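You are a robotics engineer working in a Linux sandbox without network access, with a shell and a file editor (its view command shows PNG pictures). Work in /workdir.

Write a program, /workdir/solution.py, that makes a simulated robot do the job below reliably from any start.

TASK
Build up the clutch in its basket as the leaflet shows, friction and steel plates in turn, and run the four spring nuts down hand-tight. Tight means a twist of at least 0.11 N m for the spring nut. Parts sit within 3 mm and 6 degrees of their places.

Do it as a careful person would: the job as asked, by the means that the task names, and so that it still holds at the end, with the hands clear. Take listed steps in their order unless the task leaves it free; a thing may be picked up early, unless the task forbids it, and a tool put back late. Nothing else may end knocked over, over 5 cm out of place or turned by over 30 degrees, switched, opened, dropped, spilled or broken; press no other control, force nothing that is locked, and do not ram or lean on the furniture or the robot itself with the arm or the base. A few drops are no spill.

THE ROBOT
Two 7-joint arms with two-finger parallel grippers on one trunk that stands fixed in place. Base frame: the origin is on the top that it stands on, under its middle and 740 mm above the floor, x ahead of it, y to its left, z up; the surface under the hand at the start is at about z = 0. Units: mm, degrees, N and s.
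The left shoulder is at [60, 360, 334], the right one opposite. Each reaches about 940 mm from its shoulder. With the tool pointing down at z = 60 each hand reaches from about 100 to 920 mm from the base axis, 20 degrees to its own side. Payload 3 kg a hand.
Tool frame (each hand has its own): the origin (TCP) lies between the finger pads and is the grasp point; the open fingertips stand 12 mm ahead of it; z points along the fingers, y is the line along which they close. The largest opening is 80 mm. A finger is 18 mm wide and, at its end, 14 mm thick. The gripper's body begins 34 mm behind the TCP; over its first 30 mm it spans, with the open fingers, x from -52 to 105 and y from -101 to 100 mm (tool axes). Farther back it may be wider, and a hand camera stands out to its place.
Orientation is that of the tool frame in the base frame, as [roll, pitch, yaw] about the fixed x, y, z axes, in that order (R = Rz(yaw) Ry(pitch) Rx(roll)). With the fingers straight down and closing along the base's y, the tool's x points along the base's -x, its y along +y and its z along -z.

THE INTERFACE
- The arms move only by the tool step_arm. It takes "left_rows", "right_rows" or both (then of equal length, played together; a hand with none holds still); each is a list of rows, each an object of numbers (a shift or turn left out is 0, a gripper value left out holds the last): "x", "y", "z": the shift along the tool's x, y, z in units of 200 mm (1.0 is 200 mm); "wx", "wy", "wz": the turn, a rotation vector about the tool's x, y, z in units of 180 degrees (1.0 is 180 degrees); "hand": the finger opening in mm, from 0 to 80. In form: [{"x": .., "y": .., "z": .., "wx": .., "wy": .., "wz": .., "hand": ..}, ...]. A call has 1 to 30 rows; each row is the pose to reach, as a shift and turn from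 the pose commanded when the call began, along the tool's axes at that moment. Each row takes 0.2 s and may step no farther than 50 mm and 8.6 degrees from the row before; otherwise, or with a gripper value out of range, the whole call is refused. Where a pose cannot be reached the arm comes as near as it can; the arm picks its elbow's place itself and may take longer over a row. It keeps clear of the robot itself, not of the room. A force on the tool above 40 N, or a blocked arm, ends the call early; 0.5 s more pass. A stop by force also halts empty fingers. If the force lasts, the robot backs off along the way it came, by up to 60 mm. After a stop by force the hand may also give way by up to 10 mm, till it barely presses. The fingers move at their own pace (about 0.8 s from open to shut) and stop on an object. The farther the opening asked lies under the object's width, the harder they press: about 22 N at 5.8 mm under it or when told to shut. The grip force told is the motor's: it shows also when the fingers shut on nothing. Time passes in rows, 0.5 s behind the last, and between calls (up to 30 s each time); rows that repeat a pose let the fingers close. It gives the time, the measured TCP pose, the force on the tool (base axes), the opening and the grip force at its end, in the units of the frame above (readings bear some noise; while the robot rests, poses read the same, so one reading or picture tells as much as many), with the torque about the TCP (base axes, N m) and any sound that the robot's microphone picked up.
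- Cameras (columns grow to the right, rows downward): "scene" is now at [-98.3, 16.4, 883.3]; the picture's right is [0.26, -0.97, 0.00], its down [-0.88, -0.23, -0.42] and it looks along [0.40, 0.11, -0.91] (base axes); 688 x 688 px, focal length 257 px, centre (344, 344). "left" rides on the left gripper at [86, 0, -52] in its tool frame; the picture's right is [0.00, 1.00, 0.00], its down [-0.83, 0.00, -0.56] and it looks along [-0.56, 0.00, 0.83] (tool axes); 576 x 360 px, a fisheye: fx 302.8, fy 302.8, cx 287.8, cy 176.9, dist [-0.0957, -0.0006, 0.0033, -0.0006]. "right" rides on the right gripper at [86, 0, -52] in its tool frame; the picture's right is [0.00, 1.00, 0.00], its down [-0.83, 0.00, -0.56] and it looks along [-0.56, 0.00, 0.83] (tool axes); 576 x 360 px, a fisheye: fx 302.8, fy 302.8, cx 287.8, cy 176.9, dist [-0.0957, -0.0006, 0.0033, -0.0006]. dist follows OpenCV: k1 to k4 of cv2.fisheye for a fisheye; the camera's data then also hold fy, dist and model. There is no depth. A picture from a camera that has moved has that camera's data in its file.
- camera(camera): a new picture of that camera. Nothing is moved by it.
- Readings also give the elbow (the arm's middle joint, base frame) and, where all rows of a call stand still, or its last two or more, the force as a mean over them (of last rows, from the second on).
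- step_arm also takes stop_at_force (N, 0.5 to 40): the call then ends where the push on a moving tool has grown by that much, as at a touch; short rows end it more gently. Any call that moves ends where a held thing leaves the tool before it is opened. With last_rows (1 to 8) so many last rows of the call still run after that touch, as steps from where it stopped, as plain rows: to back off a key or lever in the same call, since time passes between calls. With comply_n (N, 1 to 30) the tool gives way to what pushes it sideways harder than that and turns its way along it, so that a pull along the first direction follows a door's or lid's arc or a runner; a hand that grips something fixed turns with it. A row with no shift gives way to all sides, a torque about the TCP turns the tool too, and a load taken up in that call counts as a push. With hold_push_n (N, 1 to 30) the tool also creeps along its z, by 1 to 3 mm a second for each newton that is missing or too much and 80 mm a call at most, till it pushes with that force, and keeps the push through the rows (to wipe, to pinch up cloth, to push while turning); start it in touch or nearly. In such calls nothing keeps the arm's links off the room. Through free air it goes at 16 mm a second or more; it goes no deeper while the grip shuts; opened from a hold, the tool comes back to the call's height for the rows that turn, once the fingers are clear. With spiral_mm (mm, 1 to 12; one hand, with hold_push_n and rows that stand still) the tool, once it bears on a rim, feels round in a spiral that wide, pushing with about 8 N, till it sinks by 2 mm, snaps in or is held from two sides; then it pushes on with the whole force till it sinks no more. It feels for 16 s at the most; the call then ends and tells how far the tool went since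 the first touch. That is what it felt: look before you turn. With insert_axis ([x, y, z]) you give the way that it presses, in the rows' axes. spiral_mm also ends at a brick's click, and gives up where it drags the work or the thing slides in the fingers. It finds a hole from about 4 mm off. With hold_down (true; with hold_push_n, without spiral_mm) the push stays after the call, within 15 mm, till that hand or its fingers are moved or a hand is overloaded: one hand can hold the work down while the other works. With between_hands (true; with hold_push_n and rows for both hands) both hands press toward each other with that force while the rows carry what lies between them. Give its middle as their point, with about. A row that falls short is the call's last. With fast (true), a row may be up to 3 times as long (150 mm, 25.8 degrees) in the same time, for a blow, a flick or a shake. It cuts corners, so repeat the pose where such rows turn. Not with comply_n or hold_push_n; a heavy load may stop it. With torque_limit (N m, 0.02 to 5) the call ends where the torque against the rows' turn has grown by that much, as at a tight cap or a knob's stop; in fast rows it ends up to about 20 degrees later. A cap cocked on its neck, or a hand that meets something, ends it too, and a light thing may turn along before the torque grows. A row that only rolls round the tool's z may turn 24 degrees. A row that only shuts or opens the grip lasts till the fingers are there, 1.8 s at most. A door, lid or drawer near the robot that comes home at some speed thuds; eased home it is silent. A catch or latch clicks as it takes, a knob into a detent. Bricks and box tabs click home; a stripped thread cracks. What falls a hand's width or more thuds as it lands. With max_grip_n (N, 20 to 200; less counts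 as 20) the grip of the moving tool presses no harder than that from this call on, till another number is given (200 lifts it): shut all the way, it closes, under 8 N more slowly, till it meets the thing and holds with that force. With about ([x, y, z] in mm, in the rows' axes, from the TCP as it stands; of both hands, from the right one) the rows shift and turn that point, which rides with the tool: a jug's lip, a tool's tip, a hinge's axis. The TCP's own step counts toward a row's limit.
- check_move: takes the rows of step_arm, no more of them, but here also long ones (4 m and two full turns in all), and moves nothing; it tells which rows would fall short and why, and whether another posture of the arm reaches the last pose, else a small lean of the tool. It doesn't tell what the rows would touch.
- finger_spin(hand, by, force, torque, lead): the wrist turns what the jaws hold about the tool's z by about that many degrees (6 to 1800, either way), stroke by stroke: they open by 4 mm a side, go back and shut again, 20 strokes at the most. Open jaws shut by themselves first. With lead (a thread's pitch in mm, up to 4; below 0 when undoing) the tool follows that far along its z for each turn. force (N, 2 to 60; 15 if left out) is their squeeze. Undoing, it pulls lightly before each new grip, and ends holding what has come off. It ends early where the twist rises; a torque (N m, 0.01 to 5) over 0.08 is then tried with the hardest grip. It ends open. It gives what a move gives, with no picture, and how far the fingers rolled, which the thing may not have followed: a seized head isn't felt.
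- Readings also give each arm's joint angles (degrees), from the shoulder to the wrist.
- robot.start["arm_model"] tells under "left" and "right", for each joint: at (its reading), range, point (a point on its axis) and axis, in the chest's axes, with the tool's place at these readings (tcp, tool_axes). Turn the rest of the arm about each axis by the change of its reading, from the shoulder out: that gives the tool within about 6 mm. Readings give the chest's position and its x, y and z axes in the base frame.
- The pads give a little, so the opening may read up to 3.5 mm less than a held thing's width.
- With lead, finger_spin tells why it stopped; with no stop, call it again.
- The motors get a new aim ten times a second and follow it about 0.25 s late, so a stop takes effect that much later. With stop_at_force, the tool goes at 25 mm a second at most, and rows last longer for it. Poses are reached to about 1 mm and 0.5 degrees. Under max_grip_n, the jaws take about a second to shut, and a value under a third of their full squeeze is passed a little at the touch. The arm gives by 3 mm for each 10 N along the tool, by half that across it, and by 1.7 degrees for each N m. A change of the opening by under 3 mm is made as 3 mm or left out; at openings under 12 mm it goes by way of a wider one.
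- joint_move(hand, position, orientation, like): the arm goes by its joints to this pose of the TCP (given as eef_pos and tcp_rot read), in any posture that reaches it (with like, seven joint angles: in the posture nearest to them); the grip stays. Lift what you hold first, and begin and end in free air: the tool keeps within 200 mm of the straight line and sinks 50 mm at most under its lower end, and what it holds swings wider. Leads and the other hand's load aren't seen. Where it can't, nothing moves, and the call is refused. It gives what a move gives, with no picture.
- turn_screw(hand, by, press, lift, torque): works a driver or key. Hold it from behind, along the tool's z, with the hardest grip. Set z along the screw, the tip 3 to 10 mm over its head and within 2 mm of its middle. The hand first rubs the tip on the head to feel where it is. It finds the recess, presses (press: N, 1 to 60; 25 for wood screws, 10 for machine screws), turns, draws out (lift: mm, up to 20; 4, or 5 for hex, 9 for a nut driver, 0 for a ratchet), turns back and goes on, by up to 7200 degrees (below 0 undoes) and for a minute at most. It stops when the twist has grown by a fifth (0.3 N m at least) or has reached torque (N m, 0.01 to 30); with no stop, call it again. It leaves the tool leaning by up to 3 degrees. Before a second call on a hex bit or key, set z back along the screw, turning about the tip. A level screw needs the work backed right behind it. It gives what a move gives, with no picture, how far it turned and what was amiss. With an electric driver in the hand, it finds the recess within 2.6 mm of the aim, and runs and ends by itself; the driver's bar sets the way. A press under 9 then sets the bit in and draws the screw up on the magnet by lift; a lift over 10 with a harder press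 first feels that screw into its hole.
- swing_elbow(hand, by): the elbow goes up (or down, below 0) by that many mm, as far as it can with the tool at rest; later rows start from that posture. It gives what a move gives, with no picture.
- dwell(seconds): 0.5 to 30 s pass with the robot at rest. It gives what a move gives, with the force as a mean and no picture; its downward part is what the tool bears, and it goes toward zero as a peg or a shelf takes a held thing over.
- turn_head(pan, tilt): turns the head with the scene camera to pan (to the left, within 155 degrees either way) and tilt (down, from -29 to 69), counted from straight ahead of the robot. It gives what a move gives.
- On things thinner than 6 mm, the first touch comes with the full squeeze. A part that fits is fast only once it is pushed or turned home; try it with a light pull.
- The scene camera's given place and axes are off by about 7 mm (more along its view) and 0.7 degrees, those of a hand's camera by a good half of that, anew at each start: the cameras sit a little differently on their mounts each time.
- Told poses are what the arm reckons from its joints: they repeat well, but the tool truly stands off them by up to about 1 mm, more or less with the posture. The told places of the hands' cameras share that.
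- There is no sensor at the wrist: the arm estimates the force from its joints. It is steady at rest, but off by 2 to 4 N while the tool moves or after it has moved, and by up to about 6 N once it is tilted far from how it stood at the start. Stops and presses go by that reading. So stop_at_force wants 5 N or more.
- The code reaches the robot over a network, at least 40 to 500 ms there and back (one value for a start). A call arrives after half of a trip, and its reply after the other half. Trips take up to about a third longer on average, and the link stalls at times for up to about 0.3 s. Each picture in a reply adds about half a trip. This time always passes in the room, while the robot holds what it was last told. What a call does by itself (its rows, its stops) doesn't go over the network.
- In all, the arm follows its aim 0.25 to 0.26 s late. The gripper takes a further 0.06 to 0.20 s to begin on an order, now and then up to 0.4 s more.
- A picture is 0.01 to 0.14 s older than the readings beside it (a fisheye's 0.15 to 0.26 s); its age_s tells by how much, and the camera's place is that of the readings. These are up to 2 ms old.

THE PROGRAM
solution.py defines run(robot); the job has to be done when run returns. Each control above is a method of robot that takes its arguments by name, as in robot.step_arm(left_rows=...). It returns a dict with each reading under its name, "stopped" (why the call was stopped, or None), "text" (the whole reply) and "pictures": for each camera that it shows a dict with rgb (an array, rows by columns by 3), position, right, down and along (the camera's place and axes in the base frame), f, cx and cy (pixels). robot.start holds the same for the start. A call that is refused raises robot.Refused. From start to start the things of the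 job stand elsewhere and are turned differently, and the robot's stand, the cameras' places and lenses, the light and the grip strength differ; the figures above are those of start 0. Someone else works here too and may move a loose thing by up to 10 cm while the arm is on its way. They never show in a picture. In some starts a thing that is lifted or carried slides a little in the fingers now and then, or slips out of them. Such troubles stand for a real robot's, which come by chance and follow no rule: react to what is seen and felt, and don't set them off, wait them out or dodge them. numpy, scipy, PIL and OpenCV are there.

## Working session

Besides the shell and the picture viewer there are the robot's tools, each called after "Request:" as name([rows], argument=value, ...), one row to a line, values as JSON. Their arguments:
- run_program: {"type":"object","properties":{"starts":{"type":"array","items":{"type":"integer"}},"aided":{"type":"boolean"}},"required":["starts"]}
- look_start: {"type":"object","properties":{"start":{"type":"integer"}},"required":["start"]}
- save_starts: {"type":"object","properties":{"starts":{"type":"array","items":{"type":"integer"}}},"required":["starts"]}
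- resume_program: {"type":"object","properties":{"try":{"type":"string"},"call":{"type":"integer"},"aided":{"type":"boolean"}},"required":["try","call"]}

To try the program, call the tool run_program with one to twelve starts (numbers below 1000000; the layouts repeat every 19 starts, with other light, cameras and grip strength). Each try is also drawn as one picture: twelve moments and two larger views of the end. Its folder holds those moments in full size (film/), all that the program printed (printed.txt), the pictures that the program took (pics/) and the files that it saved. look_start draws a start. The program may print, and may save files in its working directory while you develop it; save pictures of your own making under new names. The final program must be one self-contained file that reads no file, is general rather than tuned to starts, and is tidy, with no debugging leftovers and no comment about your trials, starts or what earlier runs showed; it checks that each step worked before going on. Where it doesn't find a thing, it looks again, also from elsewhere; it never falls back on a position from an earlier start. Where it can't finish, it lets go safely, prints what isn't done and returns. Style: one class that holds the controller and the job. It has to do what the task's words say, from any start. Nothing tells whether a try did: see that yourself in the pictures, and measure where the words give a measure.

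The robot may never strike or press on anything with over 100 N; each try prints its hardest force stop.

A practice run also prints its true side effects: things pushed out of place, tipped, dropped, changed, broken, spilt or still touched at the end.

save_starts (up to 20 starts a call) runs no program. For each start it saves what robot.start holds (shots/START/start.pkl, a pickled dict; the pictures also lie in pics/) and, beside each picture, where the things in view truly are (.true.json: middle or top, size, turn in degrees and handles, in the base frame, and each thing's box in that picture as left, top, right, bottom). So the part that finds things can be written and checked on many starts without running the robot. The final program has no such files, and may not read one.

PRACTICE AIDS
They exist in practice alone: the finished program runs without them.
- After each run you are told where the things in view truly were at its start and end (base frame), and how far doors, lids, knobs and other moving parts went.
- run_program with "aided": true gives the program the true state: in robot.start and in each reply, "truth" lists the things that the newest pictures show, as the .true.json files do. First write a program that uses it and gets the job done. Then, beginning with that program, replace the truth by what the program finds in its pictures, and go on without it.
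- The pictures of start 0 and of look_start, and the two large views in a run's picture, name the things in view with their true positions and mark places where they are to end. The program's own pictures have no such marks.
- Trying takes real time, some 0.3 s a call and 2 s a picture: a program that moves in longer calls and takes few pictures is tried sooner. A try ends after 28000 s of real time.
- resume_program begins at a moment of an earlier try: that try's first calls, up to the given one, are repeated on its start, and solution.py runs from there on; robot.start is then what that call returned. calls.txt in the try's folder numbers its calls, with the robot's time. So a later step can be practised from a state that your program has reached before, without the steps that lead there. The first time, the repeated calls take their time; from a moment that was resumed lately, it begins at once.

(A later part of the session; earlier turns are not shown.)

Request:
run_program(starts=[33,34,35,36,37,22,44,46,48,49,50,51], aided=true)

```text
start 33: the program ran to its end; ended at 1777 s after 527 calls; force stops 0; side effects: none; picture: runs/027_start33/film.png
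truly, at the start (base frame, mm): thrust washer middle [340.0, 5.0, 18.0], turned -90.0 degrees; clutch hub middle [225.0, 314.0, 39.0], turned 108.0 degrees; friction plate middle [460.0, 450.0, 18.0], turned -90.0 degrees; steel plate middle [460.0, -30.0, 17.0], turned -90.0 degrees; friction plate middle [460.0, 290.0, 18.0], turned -90.0 degrees; steel plate middle [460.0, -190.0, 17.0], turned -90.0 degrees; friction plate middle [460.0, 130.0, 18.0], turned -90.0 degrees; pressure plate middle [286.0, 525.0, 17.0], turned -34.0 degrees; lifter plate middle [260.0, -5.0, 14.0], turned -90.0 degrees; clutch spring middle [110.0, -107.0, 12.0], turned 161.0 degrees; clutch spring middle [164.0, -121.0, 12.0], turned -46.0 degrees; clutch spring middle [255.0, -280.0, 21.0], turned -106.0 degrees; clutch spring middle [161.0, -169.0, 12.0], turned -135.0 degrees; release bearing middle [323.0, -88.0, 14.0], turned 164.0 degrees; push pin middle [334.0, -205.0, 18.0], turned 95.0 degrees; spring nut middle [250.0, -173.0, 17.0], turned 126.0 degrees
truly, at the end (base frame, mm): clutch hub middle [282.0, 130.0, 75.0], turned 89.0 degrees; friction plate middle [282.0, 130.0, 56.0], turned -89.0 degrees; friction plate middle [282.0, 130.0, 51.0], turned -91.0 degrees; friction plate middle [282.0, 130.0, 61.0], turned -90.0 degrees; pressure plate middle [282.0, 130.0, 70.0], turned -90.0 degrees; lifter plate middle [283.0, 130.0, 95.0], turned -1.0 degrees; clutch spring middle [265.0, 148.0, 78.0], turned 0.0 degrees; clutch spring middle [301.0, 148.0, 78.0], turned -46.0 degrees; clutch spring middle [264.0, 112.0, 78.0], turned -60.0 degrees; release bearing middle [283.0, 130.0, 100.0], turned -136.0 degrees; push pin middle [283.0, 130.0, 105.0], turned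 109.0 degrees; spring nut middle [301.0, 148.0, 102.0], turned -174.0 degrees; spring nut middle [264.0, 112.0, 102.0], turned -30.0 degrees; spring nut middle [265.0, 149.0, 102.0], turned -108.0 degrees; spring nut middle [300.0, 111.0, 102.0], turned 95.0 degrees; folded work t-shirt middle [554.0, -639.0, 29.0], turned -89.0 degrees
The clutch is built up and its nuts are tight.
fitted 19 calls 527 t 1777 cpu 57 mem 245

start 34: the program ran to its end; ended at 2295 s after 401 calls; force stops 0; side effects: none; picture: runs/027_start34/film.png
truly, at the start (base frame, mm): thrust washer middle [340.0, 5.0, 18.0], turned -90.0 degrees; clutch hub middle [282.0, 295.0, 39.0], turned -90.0 degrees; friction plate middle [460.0, 450.0, 18.0], turned -90.0 degrees; steel plate middle [460.0, -30.0, 17.0], turned -90.0 degrees; friction plate middle [460.0, 290.0, 18.0], turned -90.0 degrees; steel plate middle [460.0, -190.0, 17.0], turned -90.0 degrees; friction plate middle [460.0, 130.0, 18.0], turned -90.0 degrees; pressure plate middle [279.0, 496.0, 17.0], turned 72.0 degrees; lifter plate middle [260.0, -5.0, 14.0], turned -90.0 degrees; clutch spring middle [278.0, -211.0, 21.0], turned -175.0 degrees; clutch spring middle [269.0, -272.0, 21.0], turned 79.0 degrees; clutch spring middle [93.0, -166.0, 12.0], turned 145.0 degrees; clutch spring middle [228.0, -286.0, 21.0], turned -22.0 degrees; release bearing middle [355.0, -105.0, 14.0], turned -90.0 degrees; push pin middle [335.0, -210.0, 18.0], turned -32.0 degrees; spring nut middle [54.0, -236.0, 8.0], turned -89.0 degrees
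truly, at the end (base frame, mm): clutch hub middle [282.0, 130.0, 76.0], turned -91.0 degrees; friction plate middle [282.0, 130.0, 56.0], turned -89.0 degrees; friction plate middle [282.0, 130.0, 51.0], turned -89.0 degrees; friction plate middle [282.0, 130.0, 61.0], turned -89.0 degrees; pressure plate middle [282.0, 130.0, 70.0], turned 89.0 degrees; lifter plate middle [281.0, 130.0, 95.0], turned -1.0 degrees; clutch spring middle [300.0, 148.0, 78.0], turned -117.0 degrees; clutch spring middle [264.0, 149.0, 78.0], turned 150.0 degrees; clutch spring middle [263.0, 112.0, 78.0], turned -142.0 degrees; clutch spring middle [299.0, 112.0, 78.0], turned 52.0 degrees; release bearing middle [355.0, -105.0, 14.0], turned -90.0 degrees; push pin middle [335.0, -210.0, 18.0], turned -32.0 degrees; spring nut middle [54.0, -236.0, 8.0], turned -89.0 degrees; spring nut middle [301.0, 148.0, 102.0], turned -23.0 degrees; spring nut middle [318.0, -279.0, 17.0], turned 121.0 degrees; spring nut middle [123.0, -107.0, 8.0], turned -12.0 degrees
Not finished: the nut will not go into its place. Still to fit: nut, nut, nut, nut, bearing, pin
fitted 13 calls 401 t 2294 cpu 46 mem 243

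start 35: the program ran to its end; ended at 697 s after 374 calls; force stops 0; side effects: none; picture: runs/027_start35/film.png
truly, at the start (base frame, mm): thrust washer middle [340.0, 5.0, 18.0], turned -90.0 degrees; clutch hub middle [275.0, 283.0, 39.0], turned 16.0 degrees; friction plate middle [460.0, 450.0, 18.0], turned -90.0 degrees; steel plate middle [460.0, -30.0, 17.0], turned -90.0 degrees; friction plate middle [460.0, 290.0, 18.0], turned -90.0 degrees; steel plate middle [460.0, -190.0, 17.0], turned -90.0 degrees; friction plate middle [460.0, 130.0, 18.0], turned -90.0 degrees; pressure plate middle [207.0, 433.0, 17.0], turned 100.0 degrees; lifter plate middle [260.0, -5.0, 14.0], turned -90.0 degrees; clutch spring middle [203.0, -149.0, 21.0], turned 98.0 degrees; clutch spring middle [130.0, -223.0, 12.0], turned 32.0 degrees; clutch spring middle [143.0, -269.0, 12.0], turned 144.0 degrees; clutch spring middle [261.0, -226.0, 21.0], turned 71.0 degrees; release bearing middle [339.0, -40.0, 14.0], turned 92.0 degrees; push pin middle [352.0, -114.0, 18.0], turned 163.0 degrees; spring nut middle [283.0, -98.0, 17.0], turned 163.0 degrees
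truly, at the end (base frame, mm): clutch hub middle [282.0, 130.0, 76.0], turned 0.0 degrees; friction plate middle [282.0, 130.0, 56.0], turned -90.0 degrees; friction plate middle [282.0, 130.0, 52.0], turned -90.0 degrees; friction plate middle [283.0, 130.0, 61.0], turned -90.0 degrees; pressure plate middle [282.0, 130.0, 70.0], turned 90.0 degrees; lifter plate middle [276.0, 25.0, 14.0], turned -68.0 degrees; clutch spring middle [264.0, 112.0, 78.0], turned 159.0 degrees; clutch spring middle [264.0, 147.0, 78.0], turned 93.0 degrees; clutch spring middle [301.0, 110.0, 78.0], turned -171.0 degrees; clutch spring middle [301.0, 148.0, 78.0], turned 130.0 degrees; release bearing middle [434.0, -30.0, 14.0], turned 91.0 degrees; push pin middle [352.0, -114.0, 18.0], turned 163.0 degrees; spring nut middle [378.0, -70.0, 17.0], turned 149.0 degrees; spring nut middle [215.0, -287.0, 17.0], turned 69.0 degrees; spring nut middle [252.0, -141.0, 17.0], turned -96.0 degrees; spring nut middle [107.0, -154.0, 8.0], turned 143.0 degrees
Not finished: no lifter can be taken. Still to fit: lifter, nut, nut, nut, nut, bearing, pin
fitted 12 calls 374 t 697 cpu 40 mem 237

start 36: the program ran to its end; ended at 1622 s after 553 calls; force stops 0; side effects: none; picture: runs/027_start36/film.png
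truly, at the start (base frame, mm): thrust washer middle [340.0, 5.0, 18.0], turned -90.0 degrees; clutch hub middle [282.0, 295.0, 39.0], turned -90.0 degrees; friction plate middle [460.0, 450.0, 18.0], turned -90.0 degrees; steel plate middle [460.0, -30.0, 17.0], turned -90.0 degrees; friction plate middle [460.0, 290.0, 18.0], turned -90.0 degrees; steel plate middle [460.0, -190.0, 17.0], turned -90.0 degrees; friction plate middle [460.0, 130.0, 18.0], turned -90.0 degrees; pressure plate middle [226.0, 464.0, 17.0], turned 10.0 degrees; lifter plate middle [260.0, -5.0, 14.0], turned -90.0 degrees; clutch spring middle [223.0, -209.0, 21.0], turned -59.0 degrees; clutch spring middle [164.0, -222.0, 12.0], turned 166.0 degrees; clutch spring middle [224.0, -311.0, 9.0], turned 0.0 degrees; clutch spring middle [291.0, -312.0, 9.0], turned 1.0 degrees; release bearing middle [373.0, -135.0, 14.0], turned 44.0 degrees; push pin middle [364.0, -229.0, 18.0], turned -79.0 degrees; spring nut middle [180.0, -149.0, 8.0], turned -89.0 degrees
truly, at the end (base frame, mm): friction plate middle [282.0, 130.0, 56.0], turned -90.0 degrees; friction plate middle [282.0, 130.0, 51.0], turned -90.0 degrees; friction plate middle [282.0, 130.0, 61.0], turned -90.0 degrees; pressure plate middle [283.0, 130.0, 70.0], turned 0.0 degrees; lifter plate middle [282.0, 130.0, 95.0], turned 0.0 degrees; clutch spring middle [300.0, 148.0, 78.0], turned 0.0 degrees; clutch spring middle [265.0, 148.0, 78.0], turned 115.0 degrees; release bearing middle [282.0, 130.0, 100.0], turned 67.0 degrees; push pin middle [282.0, 130.0, 105.0], turned -64.0 degrees; spring nut middle [301.0, 148.0, 102.0], turned 19.0 degrees; spring nut middle [264.0, 111.0, 102.0], turned 24.0 degrees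; spring nut middle [264.0, 148.0, 102.0], turned 69.0 degrees; spring nut middle [301.0, 111.0, 102.0], turned -51.0 degrees; folded work t-shirt middle [554.0, -639.0, 29.0], turned -89.0 degrees; folded work t-shirt middle [571.0, -634.0, 9.0], turned -91.0 degrees; orange work t-shirt middle [182.0, -643.0, 48.0], its own corners (two of the hem, then the upper outer ends) [[181.0, -515.0, 14.0], [207.0, -651.0, 6.0], [60.0, -540.0, 5.0], [247.0, -564.0, 5.0]], the middle of its top edge [153.0, -772.0, 9.0], 13% lying open
The clutch is built up and its nuts are tight.
fitted 19 calls 553 t 1622 cpu 50 mem 245

start 37: the program ran to its end; ended at 285 s after 140 calls; force stops 0; side effects: none; picture: runs/027_start37/film.png
truly, at the start (base frame, mm): thrust washer middle [290.0, 5.0, 18.0], turned -90.0 degrees; clutch hub middle [203.0, 310.0, 39.0], turned -114.0 degrees; friction plate middle [410.0, 450.0, 18.0], turned -90.0 degrees; steel plate middle [410.0, -30.0, 17.0], turned -90.0 degrees; friction plate middle [410.0, 290.0, 18.0], turned -90.0 degrees; steel plate middle [410.0, -190.0, 17.0], turned -90.0 degrees; friction plate middle [410.0, 130.0, 18.0], turned -90.0 degrees; pressure plate middle [217.0, 504.0, 17.0], turned 5.0 degrees; lifter plate middle [210.0, -5.0, 14.0], turned -90.0 degrees; clutch spring middle [237.0, -111.0, 21.0], turned 75.0 degrees; clutch spring middle [131.0, -109.0, 9.0], turned 89.0 degrees; clutch spring middle [55.0, -234.0, 12.0], turned -93.0 degrees; clutch spring middle [247.0, -317.0, 9.0], turned 2.0 degrees; release bearing middle [308.0, -49.0, 14.0], turned 125.0 degrees; push pin middle [285.0, -225.0, 18.0], turned -47.0 degrees; spring nut middle [207.0, -284.0, 17.0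], turned -121.0 degrees
truly, at the end (base frame, mm): thrust washer middle [232.0, 130.0, 45.0], turned -90.0 degrees; clutch hub middle [203.0, 310.0, 39.0], turned -114.0 degrees; friction plate middle [410.0, 450.0, 18.0], turned -90.0 degrees; steel plate middle [410.0, -30.0, 17.0], turned -90.0 degrees; friction plate middle [410.0, 290.0, 18.0], turned -90.0 degrees; steel plate middle [410.0, -190.0, 17.0], turned -90.0 degrees; friction plate middle [410.0, 130.0, 18.0], turned -90.0 degrees; pressure plate middle [217.0, 504.0, 17.0], turned 5.0 degrees; lifter plate middle [210.0, -5.0, 14.0], turned -90.0 degrees; clutch spring middle [237.0, -111.0, 21.0], turned 75.0 degrees; clutch spring middle [131.0, -109.0, 9.0], turned 89.0 degrees; clutch spring middle [55.0, -234.0, 12.0], turned -93.0 degrees; clutch spring middle [247.0, -317.0, 9.0], turned 2.0 degrees; release bearing middle [308.0, -49.0, 14.0], turned 125.0 degrees; push pin middle [285.0, -225.0, 18.0], turned -47.0 degrees; spring nut middle [124.0, -238.0, 8.0], turned -152.0 degrees
Not finished: no hub is to be found. Still to fit: hub, friction plate, steel plate, friction plate, steel plate, friction plate, pressure plate, spring, spring, spring, spring, lifter, nut, nut, nut, nut, bearing, pin
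fitted 1 calls 140 t 285 cpu 28 mem 245

start 22: the program ran to its end; ended at 1679 s after 435 calls; force stops 0; side effects: none; picture: runs/027_start22/film.png
truly, at the start (base frame, mm): thrust washer middle [340.0, 5.0, 18.0], turned -90.0 degrees; clutch hub middle [232.0, 284.0, 39.0], turned 159.0 degrees; friction plate middle [460.0, 450.0, 18.0], turned -90.0 degrees; steel plate middle [460.0, -30.0, 17.0], turned -90.0 degrees; friction plate middle [460.0, 290.0, 18.0], turned -90.0 degrees; steel plate middle [460.0, -190.0, 17.0], turned -90.0 degrees; friction plate middle [460.0, 130.0, 18.0], turned -90.0 degrees; pressure plate middle [238.0, 463.0, 17.0], turned -137.0 degrees; lifter plate middle [260.0, -5.0, 14.0], turned -90.0 degrees; clutch spring middle [226.0, -288.0, 21.0], turned 122.0 degrees; clutch spring middle [173.0, -103.0, 12.0], turned 105.0 degrees; clutch spring middle [90.0, -135.0, 12.0], turned 24.0 degrees; clutch spring middle [215.0, -216.0, 21.0], turned 6.0 degrees; release bearing middle [372.0, -130.0, 14.0], turned 72.0 degrees; push pin middle [327.0, -102.0, 18.0], turned -36.0 degrees; spring nut middle [261.0, -107.0, 17.0], turned 116.0 degrees
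truly, at the end (base frame, mm): clutch hub middle [282.0, 130.0, 75.0], turned 178.0 degrees; friction plate middle [282.0, 130.0, 61.0], turned -90.0 degrees; friction plate middle [282.0, 130.0, 56.0], turned -90.0 degrees; friction plate middle [282.0, 130.0, 51.0], turned -91.0 degrees; pressure plate middle [282.0, 130.0, 70.0], turned 179.0 degrees; lifter plate middle [282.0, 130.0, 95.0], turned -2.0 degrees; clutch spring middle [263.0, 112.0, 78.0], turned -164.0 degrees; clutch spring middle [264.0, 149.0, 78.0], turned 134.0 degrees; clutch spring middle [300.0, 111.0, 78.0], turned 99.0 degrees; clutch spring middle [300.0, 148.0, 78.0], turned 66.0 degrees; release bearing middle [281.0, 130.0, 100.0], turned 85.0 degrees; push pin middle [281.0, 130.0, 105.0], turned -21.0 degrees; spring nut middle [301.0, 148.0, 102.0], turned 136.0 degrees; spring nut middle [264.0, 149.0, 102.0], turned 161.0 degrees; spring nut middle [263.0, 112.0, 102.0], turned -179.0 degrees; spring nut middle [300.0, 111.0, 102.0], turned -37.0 degrees
The clutch is built up and its nuts are tight.
fitted 19 calls 435 t 1679 cpu 44 mem 245

start 44: the program ran to its end; ended at 1642 s after 531 calls; force stops 0; side effects: none; picture: runs/027_start44/film.png
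truly, at the start (base frame, mm): thrust washer middle [340.0, 5.0, 18.0], turned -90.0 degrees; clutch hub middle [233.0, 312.0, 39.0], turned 89.0 degrees; friction plate middle [460.0, 450.0, 18.0], turned -90.0 degrees; steel plate middle [460.0, -30.0, 17.0], turned -90.0 degrees; friction plate middle [460.0, 290.0, 18.0], turned -90.0 degrees; steel plate middle [460.0, -190.0, 17.0], turned -90.0 degrees; friction plate middle [460.0, 130.0, 18.0], turned -90.0 degrees; pressure plate middle [262.0, 510.0, 17.0], turned -35.0 degrees; lifter plate middle [260.0, -5.0, 14.0], turned -90.0 degrees; clutch spring middle [259.0, -241.0, 21.0], turned 167.0 degrees; clutch spring middle [296.0, -289.0, 21.0], turned 102.0 degrees; clutch spring middle [131.0, -189.0, 12.0], turned -143.0 degrees; clutch spring middle [201.0, -203.0, 21.0], turned 161.0 degrees; release bearing middle [359.0, -68.0, 14.0], turned -27.0 degrees; push pin middle [338.0, -169.0, 18.0], turned -1.0 degrees; clutch leaflet middle [660.0, 130.0, 133.0], turned -90.0 degrees
truly, at the end (base frame, mm): friction plate middle [282.0, 130.0, 56.0], turned -91.0 degrees; friction plate middle [282.0, 130.0, 51.0], turned -91.0 degrees; friction plate middle [282.0, 130.0, 61.0], turned -91.0 degrees; pressure plate middle [282.0, 131.0, 70.0], turned -91.0 degrees; lifter plate middle [282.0, 131.0, 95.0], turned -2.0 degrees; clutch spring middle [301.0, 148.0, 78.0], turned 159.0 degrees; clutch spring middle [265.0, 149.0, 78.0], turned -19.0 degrees; release bearing middle [282.0, 131.0, 100.0], turned -13.0 degrees; push pin middle [281.0, 132.0, 105.0], turned 0.0 degrees; spring nut middle [301.0, 148.0, 102.0], turned -158.0 degrees; spring nut middle [263.0, 112.0, 102.0], turned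 80.0 degrees; spring nut middle [300.0, 111.0, 102.0], turned 70.0 degrees; spring nut middle [264.0, 149.0, 102.0], turned 106.0 degrees; folded work t-shirt middle [554.0, -639.0, 29.0], turned -89.0 degrees; folded work t-shirt middle [571.0, -634.0, 9.0], turned -91.0 degrees; orange work t-shirt middle [182.0, -643.0, 48.0], its own corners (two of the hem, then the upper outer ends) [[181.0, -515.0, 14.0], [207.0, -651.0, 6.0], [60.0, -540.0, 5.0], [247.0, -564.0, 5.0]], the middle of its top edge [153.0, -772.0, 9.0], 13% lying open
The clutch is built up and its nuts are tight.
fitted 19 calls 531 t 1642 cpu 57 mem 245

start 46: the program ran to its end; ended at 1724 s after 516 calls; force stops 0; side effects: none; picture: runs/027_start46/film.png
truly, at the start (base frame, mm): thrust washer middle [340.0, 5.0, 18.0], turned -90.0 degrees; clutch hub middle [241.0, 279.0, 39.0], turned -83.0 degrees; friction plate middle [460.0, 450.0, 18.0], turned -90.0 degrees; steel plate middle [460.0, -30.0, 17.0], turned -90.0 degrees; friction plate middle [460.0, 290.0, 18.0], turned -90.0 degrees; steel plate middle [460.0, -190.0, 17.0], turned -90.0 degrees; friction plate middle [460.0, 130.0, 18.0], turned -90.0 degrees; pressure plate middle [307.0, 470.0, 17.0], turned -55.0 degrees; lifter plate middle [260.0, -5.0, 14.0], turned -90.0 degrees; clutch spring middle [317.0, -186.0, 21.0], turned -94.0 degrees; clutch spring middle [306.0, -117.0, 21.0], turned 99.0 degrees; clutch spring middle [129.0, -261.0, 12.0], turned -86.0 degrees; clutch spring middle [250.0, -103.0, 21.0], turned 29.0 degrees; release bearing middle [355.0, -105.0, 14.0], turned -90.0 degrees; push pin middle [472.0, -109.0, 18.0], turned 14.0 degrees; spring nut middle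 [129.0, -143.0, 8.0], turned -174.0 degrees
truly, at the end (base frame, mm): clutch hub middle [282.0, 130.0, 75.0], turned -92.0 degrees; friction plate middle [282.0, 130.0, 56.0], turned -91.0 degrees; friction plate middle [282.0, 130.0, 51.0], turned -91.0 degrees; friction plate middle [282.0, 130.0, 61.0], turned -91.0 degrees; pressure plate middle [282.0, 131.0, 70.0], turned -91.0 degrees; lifter plate middle [282.0, 131.0, 95.0], turned -2.0 degrees; clutch spring middle [263.0, 113.0, 78.0], turned -36.0 degrees; clutch spring middle [300.0, 111.0, 78.0], turned 17.0 degrees; clutch spring middle [301.0, 148.0, 78.0], turned 88.0 degrees; release bearing middle [282.0, 131.0, 100.0], turned -76.0 degrees; push pin middle [282.0, 131.0, 105.0], turned 44.0 degrees; spring nut middle [301.0, 148.0, 102.0], turned -133.0 degrees; spring nut middle [263.0, 112.0, 102.0], turned -31.0 degrees; spring nut middle [265.0, 149.0, 102.0], turned 54.0 degrees; spring nut middle [300.0, 111.0, 102.0], turned -62.0 degrees; folded work t-shirt middle [554.0, -639.0, 29.0], turned -89.0 degrees
The clutch is built up and its nuts are tight.
fitted 19 calls 516 t 1724 cpu 49 mem 243

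start 48: the program ran to its end; ended at 1672 s after 540 calls; force stops 0; side effects: none; picture: runs/027_start48/film.png
truly, at the start (base frame, mm): thrust washer middle [340.0, 5.0, 18.0], turned -90.0 degrees; clutch hub middle [238.0, 286.0, 39.0], turned 103.0 degrees; friction plate middle [460.0, 450.0, 18.0], turned -90.0 degrees; steel plate middle [460.0, -30.0, 17.0], turned -90.0 degrees; friction plate middle [460.0, 290.0, 18.0], turned -90.0 degrees; steel plate middle [460.0, -190.0, 17.0], turned -90.0 degrees; friction plate middle [460.0, 130.0, 18.0], turned -90.0 degrees; pressure plate middle [266.0, 536.0, 17.0], turned -80.0 degrees; lifter plate middle [260.0, -5.0, 14.0], turned -90.0 degrees; clutch spring middle [240.0, -164.0, 21.0], turned -16.0 degrees; clutch spring middle [293.0, -98.0, 21.0], turned -45.0 degrees; clutch spring middle [166.0, -237.0, 12.0], turned 21.0 degrees; clutch spring middle [134.0, -195.0, 12.0], turned -172.0 degrees; release bearing middle [370.0, -165.0, 14.0], turned 73.0 degrees; push pin middle [319.0, -46.0, 18.0], turned 31.0 degrees; spring nut middle [214.0, -129.0, 17.0], turned 19.0 degrees
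truly, at the end (base frame, mm): friction plate middle [282.0, 131.0, 61.0], turned -90.0 degrees; friction plate middle [282.0, 131.0, 56.0], turned -90.0 degrees; friction plate middle [282.0, 131.0, 51.0], turned -90.0 degrees; pressure plate middle [282.0, 131.0, 70.0], turned -90.0 degrees; lifter plate middle [282.0, 131.0, 95.0], turned -1.0 degrees; clutch spring middle [300.0, 149.0, 78.0], turned 43.0 degrees; clutch spring middle [300.0, 112.0, 78.0], turned 66.0 degrees; clutch spring middle [264.0, 149.0, 78.0], turned -144.0 degrees; release bearing middle [282.0, 130.0, 100.0], turned 118.0 degrees; push pin middle [281.0, 130.0, 105.0], turned 46.0 degrees; spring nut middle [301.0, 149.0, 102.0], turned 40.0 degrees; spring nut middle [264.0, 112.0, 102.0], turned -143.0 degrees; spring nut middle [264.0, 149.0, 102.0], turned 105.0 degrees; spring nut middle [301.0, 112.0, 102.0], turned -112.0 degrees; folded work t-shirt middle [554.0, -639.0, 29.0], turned -89.0 degrees; folded work t-shirt middle [571.0, -634.0, 9.0], turned -91.0 degrees
The clutch is built up and its nuts are tight.
fitted 19 calls 540 t 1672 cpu 51 mem 245

start 49: the program ran to its end; ended at 1681 s after 566 calls; force stops 0; side effects: none; picture: runs/027_start49/film.png
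truly, at the start (base frame, mm): thrust washer middle [340.0, 5.0, 18.0], turned -90.0 degrees; clutch hub middle [256.0, 296.0, 39.0], turned 45.0 degrees; friction plate middle [460.0, 450.0, 18.0], turned -90.0 degrees; steel plate middle [460.0, -30.0, 17.0], turned -90.0 degrees; friction plate middle [460.0, 290.0, 18.0], turned -90.0 degrees; steel plate middle [460.0, -190.0, 17.0], turned -90.0 degrees; friction plate middle [460.0, 130.0, 18.0], turned -90.0 degrees; pressure plate middle [252.0, 491.0, 17.0], turned 149.0 degrees; lifter plate middle [260.0, -5.0, 14.0], turned -90.0 degrees; clutch spring middle [247.0, -130.0, 21.0], turned 149.0 degrees; clutch spring middle [214.0, -315.0, 9.0], turned 1.0 degrees; clutch spring middle [179.0, -175.0, 9.0], turned -90.0 degrees; clutch spring middle [258.0, -306.0, 12.0], turned -140.0 degrees; release bearing middle [351.0, -127.0, 14.0], turned 149.0 degrees; push pin middle [353.0, -71.0, 18.0], turned 178.0 degrees; spring nut middle [304.0, -307.0, 8.0], turned -179.0 degrees
truly, at the end (base frame, mm): friction plate middle [282.0, 130.0, 56.0], turned -90.0 degrees; friction plate middle [282.0, 130.0, 51.0], turned -90.0 degrees; friction plate middle [282.0, 130.0, 61.0], turned -90.0 degrees; pressure plate middle [283.0, 130.0, 70.0], turned 90.0 degrees; lifter plate middle [282.0, 130.0, 95.0], turned 0.0 degrees; clutch spring middle [301.0, 149.0, 78.0], turned -150.0 degrees; clutch spring middle [264.0, 148.0, 78.0], turned 49.0 degrees; release bearing middle [282.0, 130.0, 100.0], turned 148.0 degrees; push pin middle [282.0, 130.0, 105.0], turned -167.0 degrees; spring nut middle [300.0, 111.0, 102.0], turned 13.0 degrees; spring nut middle [264.0, 112.0, 102.0], turned 94.0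 degrees; spring nut middle [301.0, 148.0, 102.0], turned -41.0 degrees; spring nut middle [264.0, 148.0, 102.0], turned 25.0 degrees; folded work t-shirt middle [554.0, -639.0, 29.0], turned -89.0 degrees; folded work t-shirt middle [571.0, -634.0, 9.0], turned -91.0 degrees; orange work t-shirt middle [182.0, -643.0, 48.0], its own corners (two of the hem, then the upper outer ends) [[181.0, -515.0, 14.0], [207.0, -651.0, 6.0], [60.0, -540.0, 5.0], [247.0, -564.0, 5.0]], the middle of its top edge [153.0, -772.0, 9.0], 13% lying open
The clutch is built up and its nuts are tight.
fitted 19 calls 566 t 1681 cpu 50 mem 246

start 50: the program ran to its end; ended at 1600 s after 512 calls; force stops 1, the hardest at 40 N; side effects: none; picture: runs/027_start50/film.png
truly, at the start (base frame, mm): thrust washer middle [340.0, 5.0, 18.0], turned -90.0 degrees; clutch hub middle [236.0, 336.0, 39.0], turned 100.0 degrees; friction plate middle [460.0, 450.0, 18.0], turned -90.0 degrees; steel plate middle [460.0, -30.0, 17.0], turned -90.0 degrees; friction plate middle [460.0, 290.0, 18.0], turned -90.0 degrees; steel plate middle [460.0, -190.0, 17.0], turned -90.0 degrees; friction plate middle [460.0, 130.0, 18.0], turned -90.0 degrees; pressure plate middle [222.0, 516.0, 17.0], turned 52.0 degrees; lifter plate middle [260.0, -5.0, 14.0], turned -90.0 degrees; clutch spring middle [274.0, -112.0, 21.0], turned -90.0 degrees; clutch spring middle [269.0, -168.0, 21.0], turned 136.0 degrees; clutch spring middle [159.0, -224.0, 12.0], turned 114.0 degrees; clutch spring middle [55.0, -239.0, 12.0], turned 168.0 degrees; release bearing middle [372.0, -113.0, 14.0], turned 171.0 degrees; push pin middle [336.0, -64.0, 18.0], turned 45.0 degrees; spring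 nut middle [316.0, -199.0, 17.0], turned -122.0 degrees
truly, at the end (base frame, mm): clutch hub middle [282.0, 130.0, 75.0], turned 90.0 degrees; friction plate middle [282.0, 130.0, 56.0], turned -90.0 degrees; steel plate middle [282.0, 129.0, 54.0], turned -89.0 degrees; friction plate middle [282.0, 130.0, 51.0], turned -90.0 degrees; steel plate middle [282.0, 130.0, 58.0], turned -89.0 degrees; friction plate middle [282.0, 130.0, 61.0], turned -90.0 degrees; pressure plate middle [282.0, 130.0, 70.0], turned 0.0 degrees; lifter plate middle [282.0, 130.0, 95.0], turned 0.0 degrees; release bearing middle [283.0, 130.0, 100.0], turned -174.0 degrees; push pin middle [282.0, 130.0, 105.0], turned 59.0 degrees; spring nut middle [263.0, 111.0, 102.0], turned -25.0 degrees; spring nut middle [263.0, 148.0, 102.0], turned 176.0 degrees; spring nut middle [300.0, 111.0, 102.0], turned 46.0 degrees; folded work t-shirt middle [554.0, -639.0, 29.0], turned -89.0 degrees; folded work t-shirt middle [571.0, -634.0, 9.0], turned -91.0 degrees; orange work t-shirt middle [182.0, -643.0, 48.0], its own corners (two of the hem, then the upper outer ends) [[182.0, -515.0, 14.0], [207.0, -651.0, 6.0], [60.0, -540.0, 5.0], [247.0, -564.0, 5.0]], the middle of its top edge [153.0, -772.0, 9.0], 13% lying open
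The clutch is built up and its nuts are tight.
fitted 19 calls 512 t 1600 cpu 53 mem 245

start 51: the program ran to its end; ended at 2425 s after 526 calls; force stops 0; side effects: none; picture: runs/027_start51/film.png
truly, at the start (base frame, mm): thrust washer middle [340.0, 5.0, 18.0], turned -90.0 degrees; clutch hub middle [282.0, 295.0, 39.0], turned -90.0 degrees; friction plate middle [460.0, 450.0, 18.0], turned -90.0 degrees; steel plate middle [460.0, -30.0, 17.0], turned -90.0 degrees; friction plate middle [460.0, 290.0, 18.0], turned -90.0 degrees; steel plate middle [460.0, -190.0, 17.0], turned -90.0 degrees; friction plate middle [460.0, 130.0, 18.0], turned -90.0 degrees; pressure plate middle [226.0, 439.0, 17.0], turned -26.0 degrees; lifter plate middle [260.0, -5.0, 14.0], turned -90.0 degrees; clutch spring middle [302.0, -105.0, 21.0], turned 54.0 degrees; clutch spring middle [238.0, -263.0, 21.0], turned -142.0 degrees; clutch spring middle [141.0, -275.0, 12.0], turned -77.0 degrees; clutch spring middle [231.0, -106.0, 21.0], turned 119.0 degrees; release bearing middle [348.0, -68.0, 14.0], turned -91.0 degrees; push pin middle [351.0, -174.0, 18.0], turned 52.0 degrees; spring nut middle [60.0, -188.0, 8.0], turned 122.0 degrees
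truly, at the end (base frame, mm): friction plate middle [282.0, 130.0, 56.0], turned -91.0 degrees; friction plate middle [282.0, 130.0, 51.0], turned -91.0 degrees; friction plate middle [282.0, 130.0, 61.0], turned -91.0 degrees; pressure plate middle [282.0, 130.0, 70.0], turned -91.0 degrees; lifter plate middle [282.0, 130.0, 95.0], turned -3.0 degrees; clutch spring middle [264.0, 149.0, 78.0], turned 114.0 degrees; clutch spring middle [301.0, 147.0, 78.0], turned -84.0 degrees; release bearing middle [282.0, 130.0, 100.0], turned -73.0 degrees; push pin middle [281.0, 129.0, 105.0], turned 53.0 degrees; spring nut middle [300.0, 111.0, 102.0], turned 173.0 degrees; spring nut middle [265.0, 149.0, 102.0], turned 141.0 degrees; spring nut middle [301.0, 147.0, 102.0], turned 160.0 degrees; spring nut middle [263.0, 112.0, 102.0], turned 29.0 degrees; folded work t-shirt middle [554.0, -639.0, 29.0], turned -89.0 degrees; folded work t-shirt middle [571.0, -634.0, 9.0], turned -91.0 degrees; orange work t-shirt middle [182.0, -643.0, 48.0], its own corners (two of the hem, then the upper outer ends) [[181.0, -515.0, 14.0], [207.0, -651.0, 6.0], [60.0, -540.0, 5.0], [247.0, -564.0, 5.0]], the middle of its top edge [153.0, -772.0, 9.0], 13% lying open
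The clutch is built up and its nuts are tight.
fitted 19 calls 526 t 2424 cpu 53 mem 241
```

```bash
cd /workdir; ls; wc -l src/*.py; cat lg.sh; ls runs | tail -15
```

```text
__pycache__
all_truth.txt
ba.py
cam.py
clutch.py
core.py
dev.py
dev2.py
devrun.py
dv.py
dw.py
e1.py
ed.py
kin.py
lg.sh
meas.py
mk.sh
mk0.sh
mon.txt
mont.py
mounts.pkl
o1.txt
o2.txt
parts0.py
pics
probe1.py
refit.pkl
refit.py
runs
s1.py
shots
small.pkl
solution.py
src
src_025
start0
t1.py
t10.py
t2.py
t3.py
t4.py
t5.py
t6.py
t7.py
t8.py
t9.py
u1.py
u2.py
u3.py
u4.py
u5.py
u6.py
u7.py
u8.py
v
vis.py
vw.py
w1.py
w2.py
w3.py
w4.py
w5.py
w6.py
w7.py
x0.npy
x1.py
x2.py
x3.py
x4.py
x5.py
x6.py
xl.npy
xr.npy
   88 src/a_geometry.py
  137 src/b_parts.py
  161 src/c_pictures.py
  110 src/d_room.py
  323 src/e_job.py
  486 src/f_work.py
 1305 total
#!/bin/sh
# compact view of a log
grep -av "gather" $1/log.txt | sed -e 's/site=<[^>]*> //; s/ ax [-0-9. ]*>/>/g; s/thing={.*} aim/aim/; s/stopped in row [0-9]* ([a-z]* hand): //; s/{kind=//; s/ pose=/ /' | grep -av "step_a [lr] .* w [0-9. ]*$" | cut -c1-${2:-250}
025_start31
025_start32
026_start27
027_start22
027_start33
027_start34
027_start35
027_start36
027_start37
027_start44
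027_start46
027_start48
027_start49
027_start50
027_start51
```

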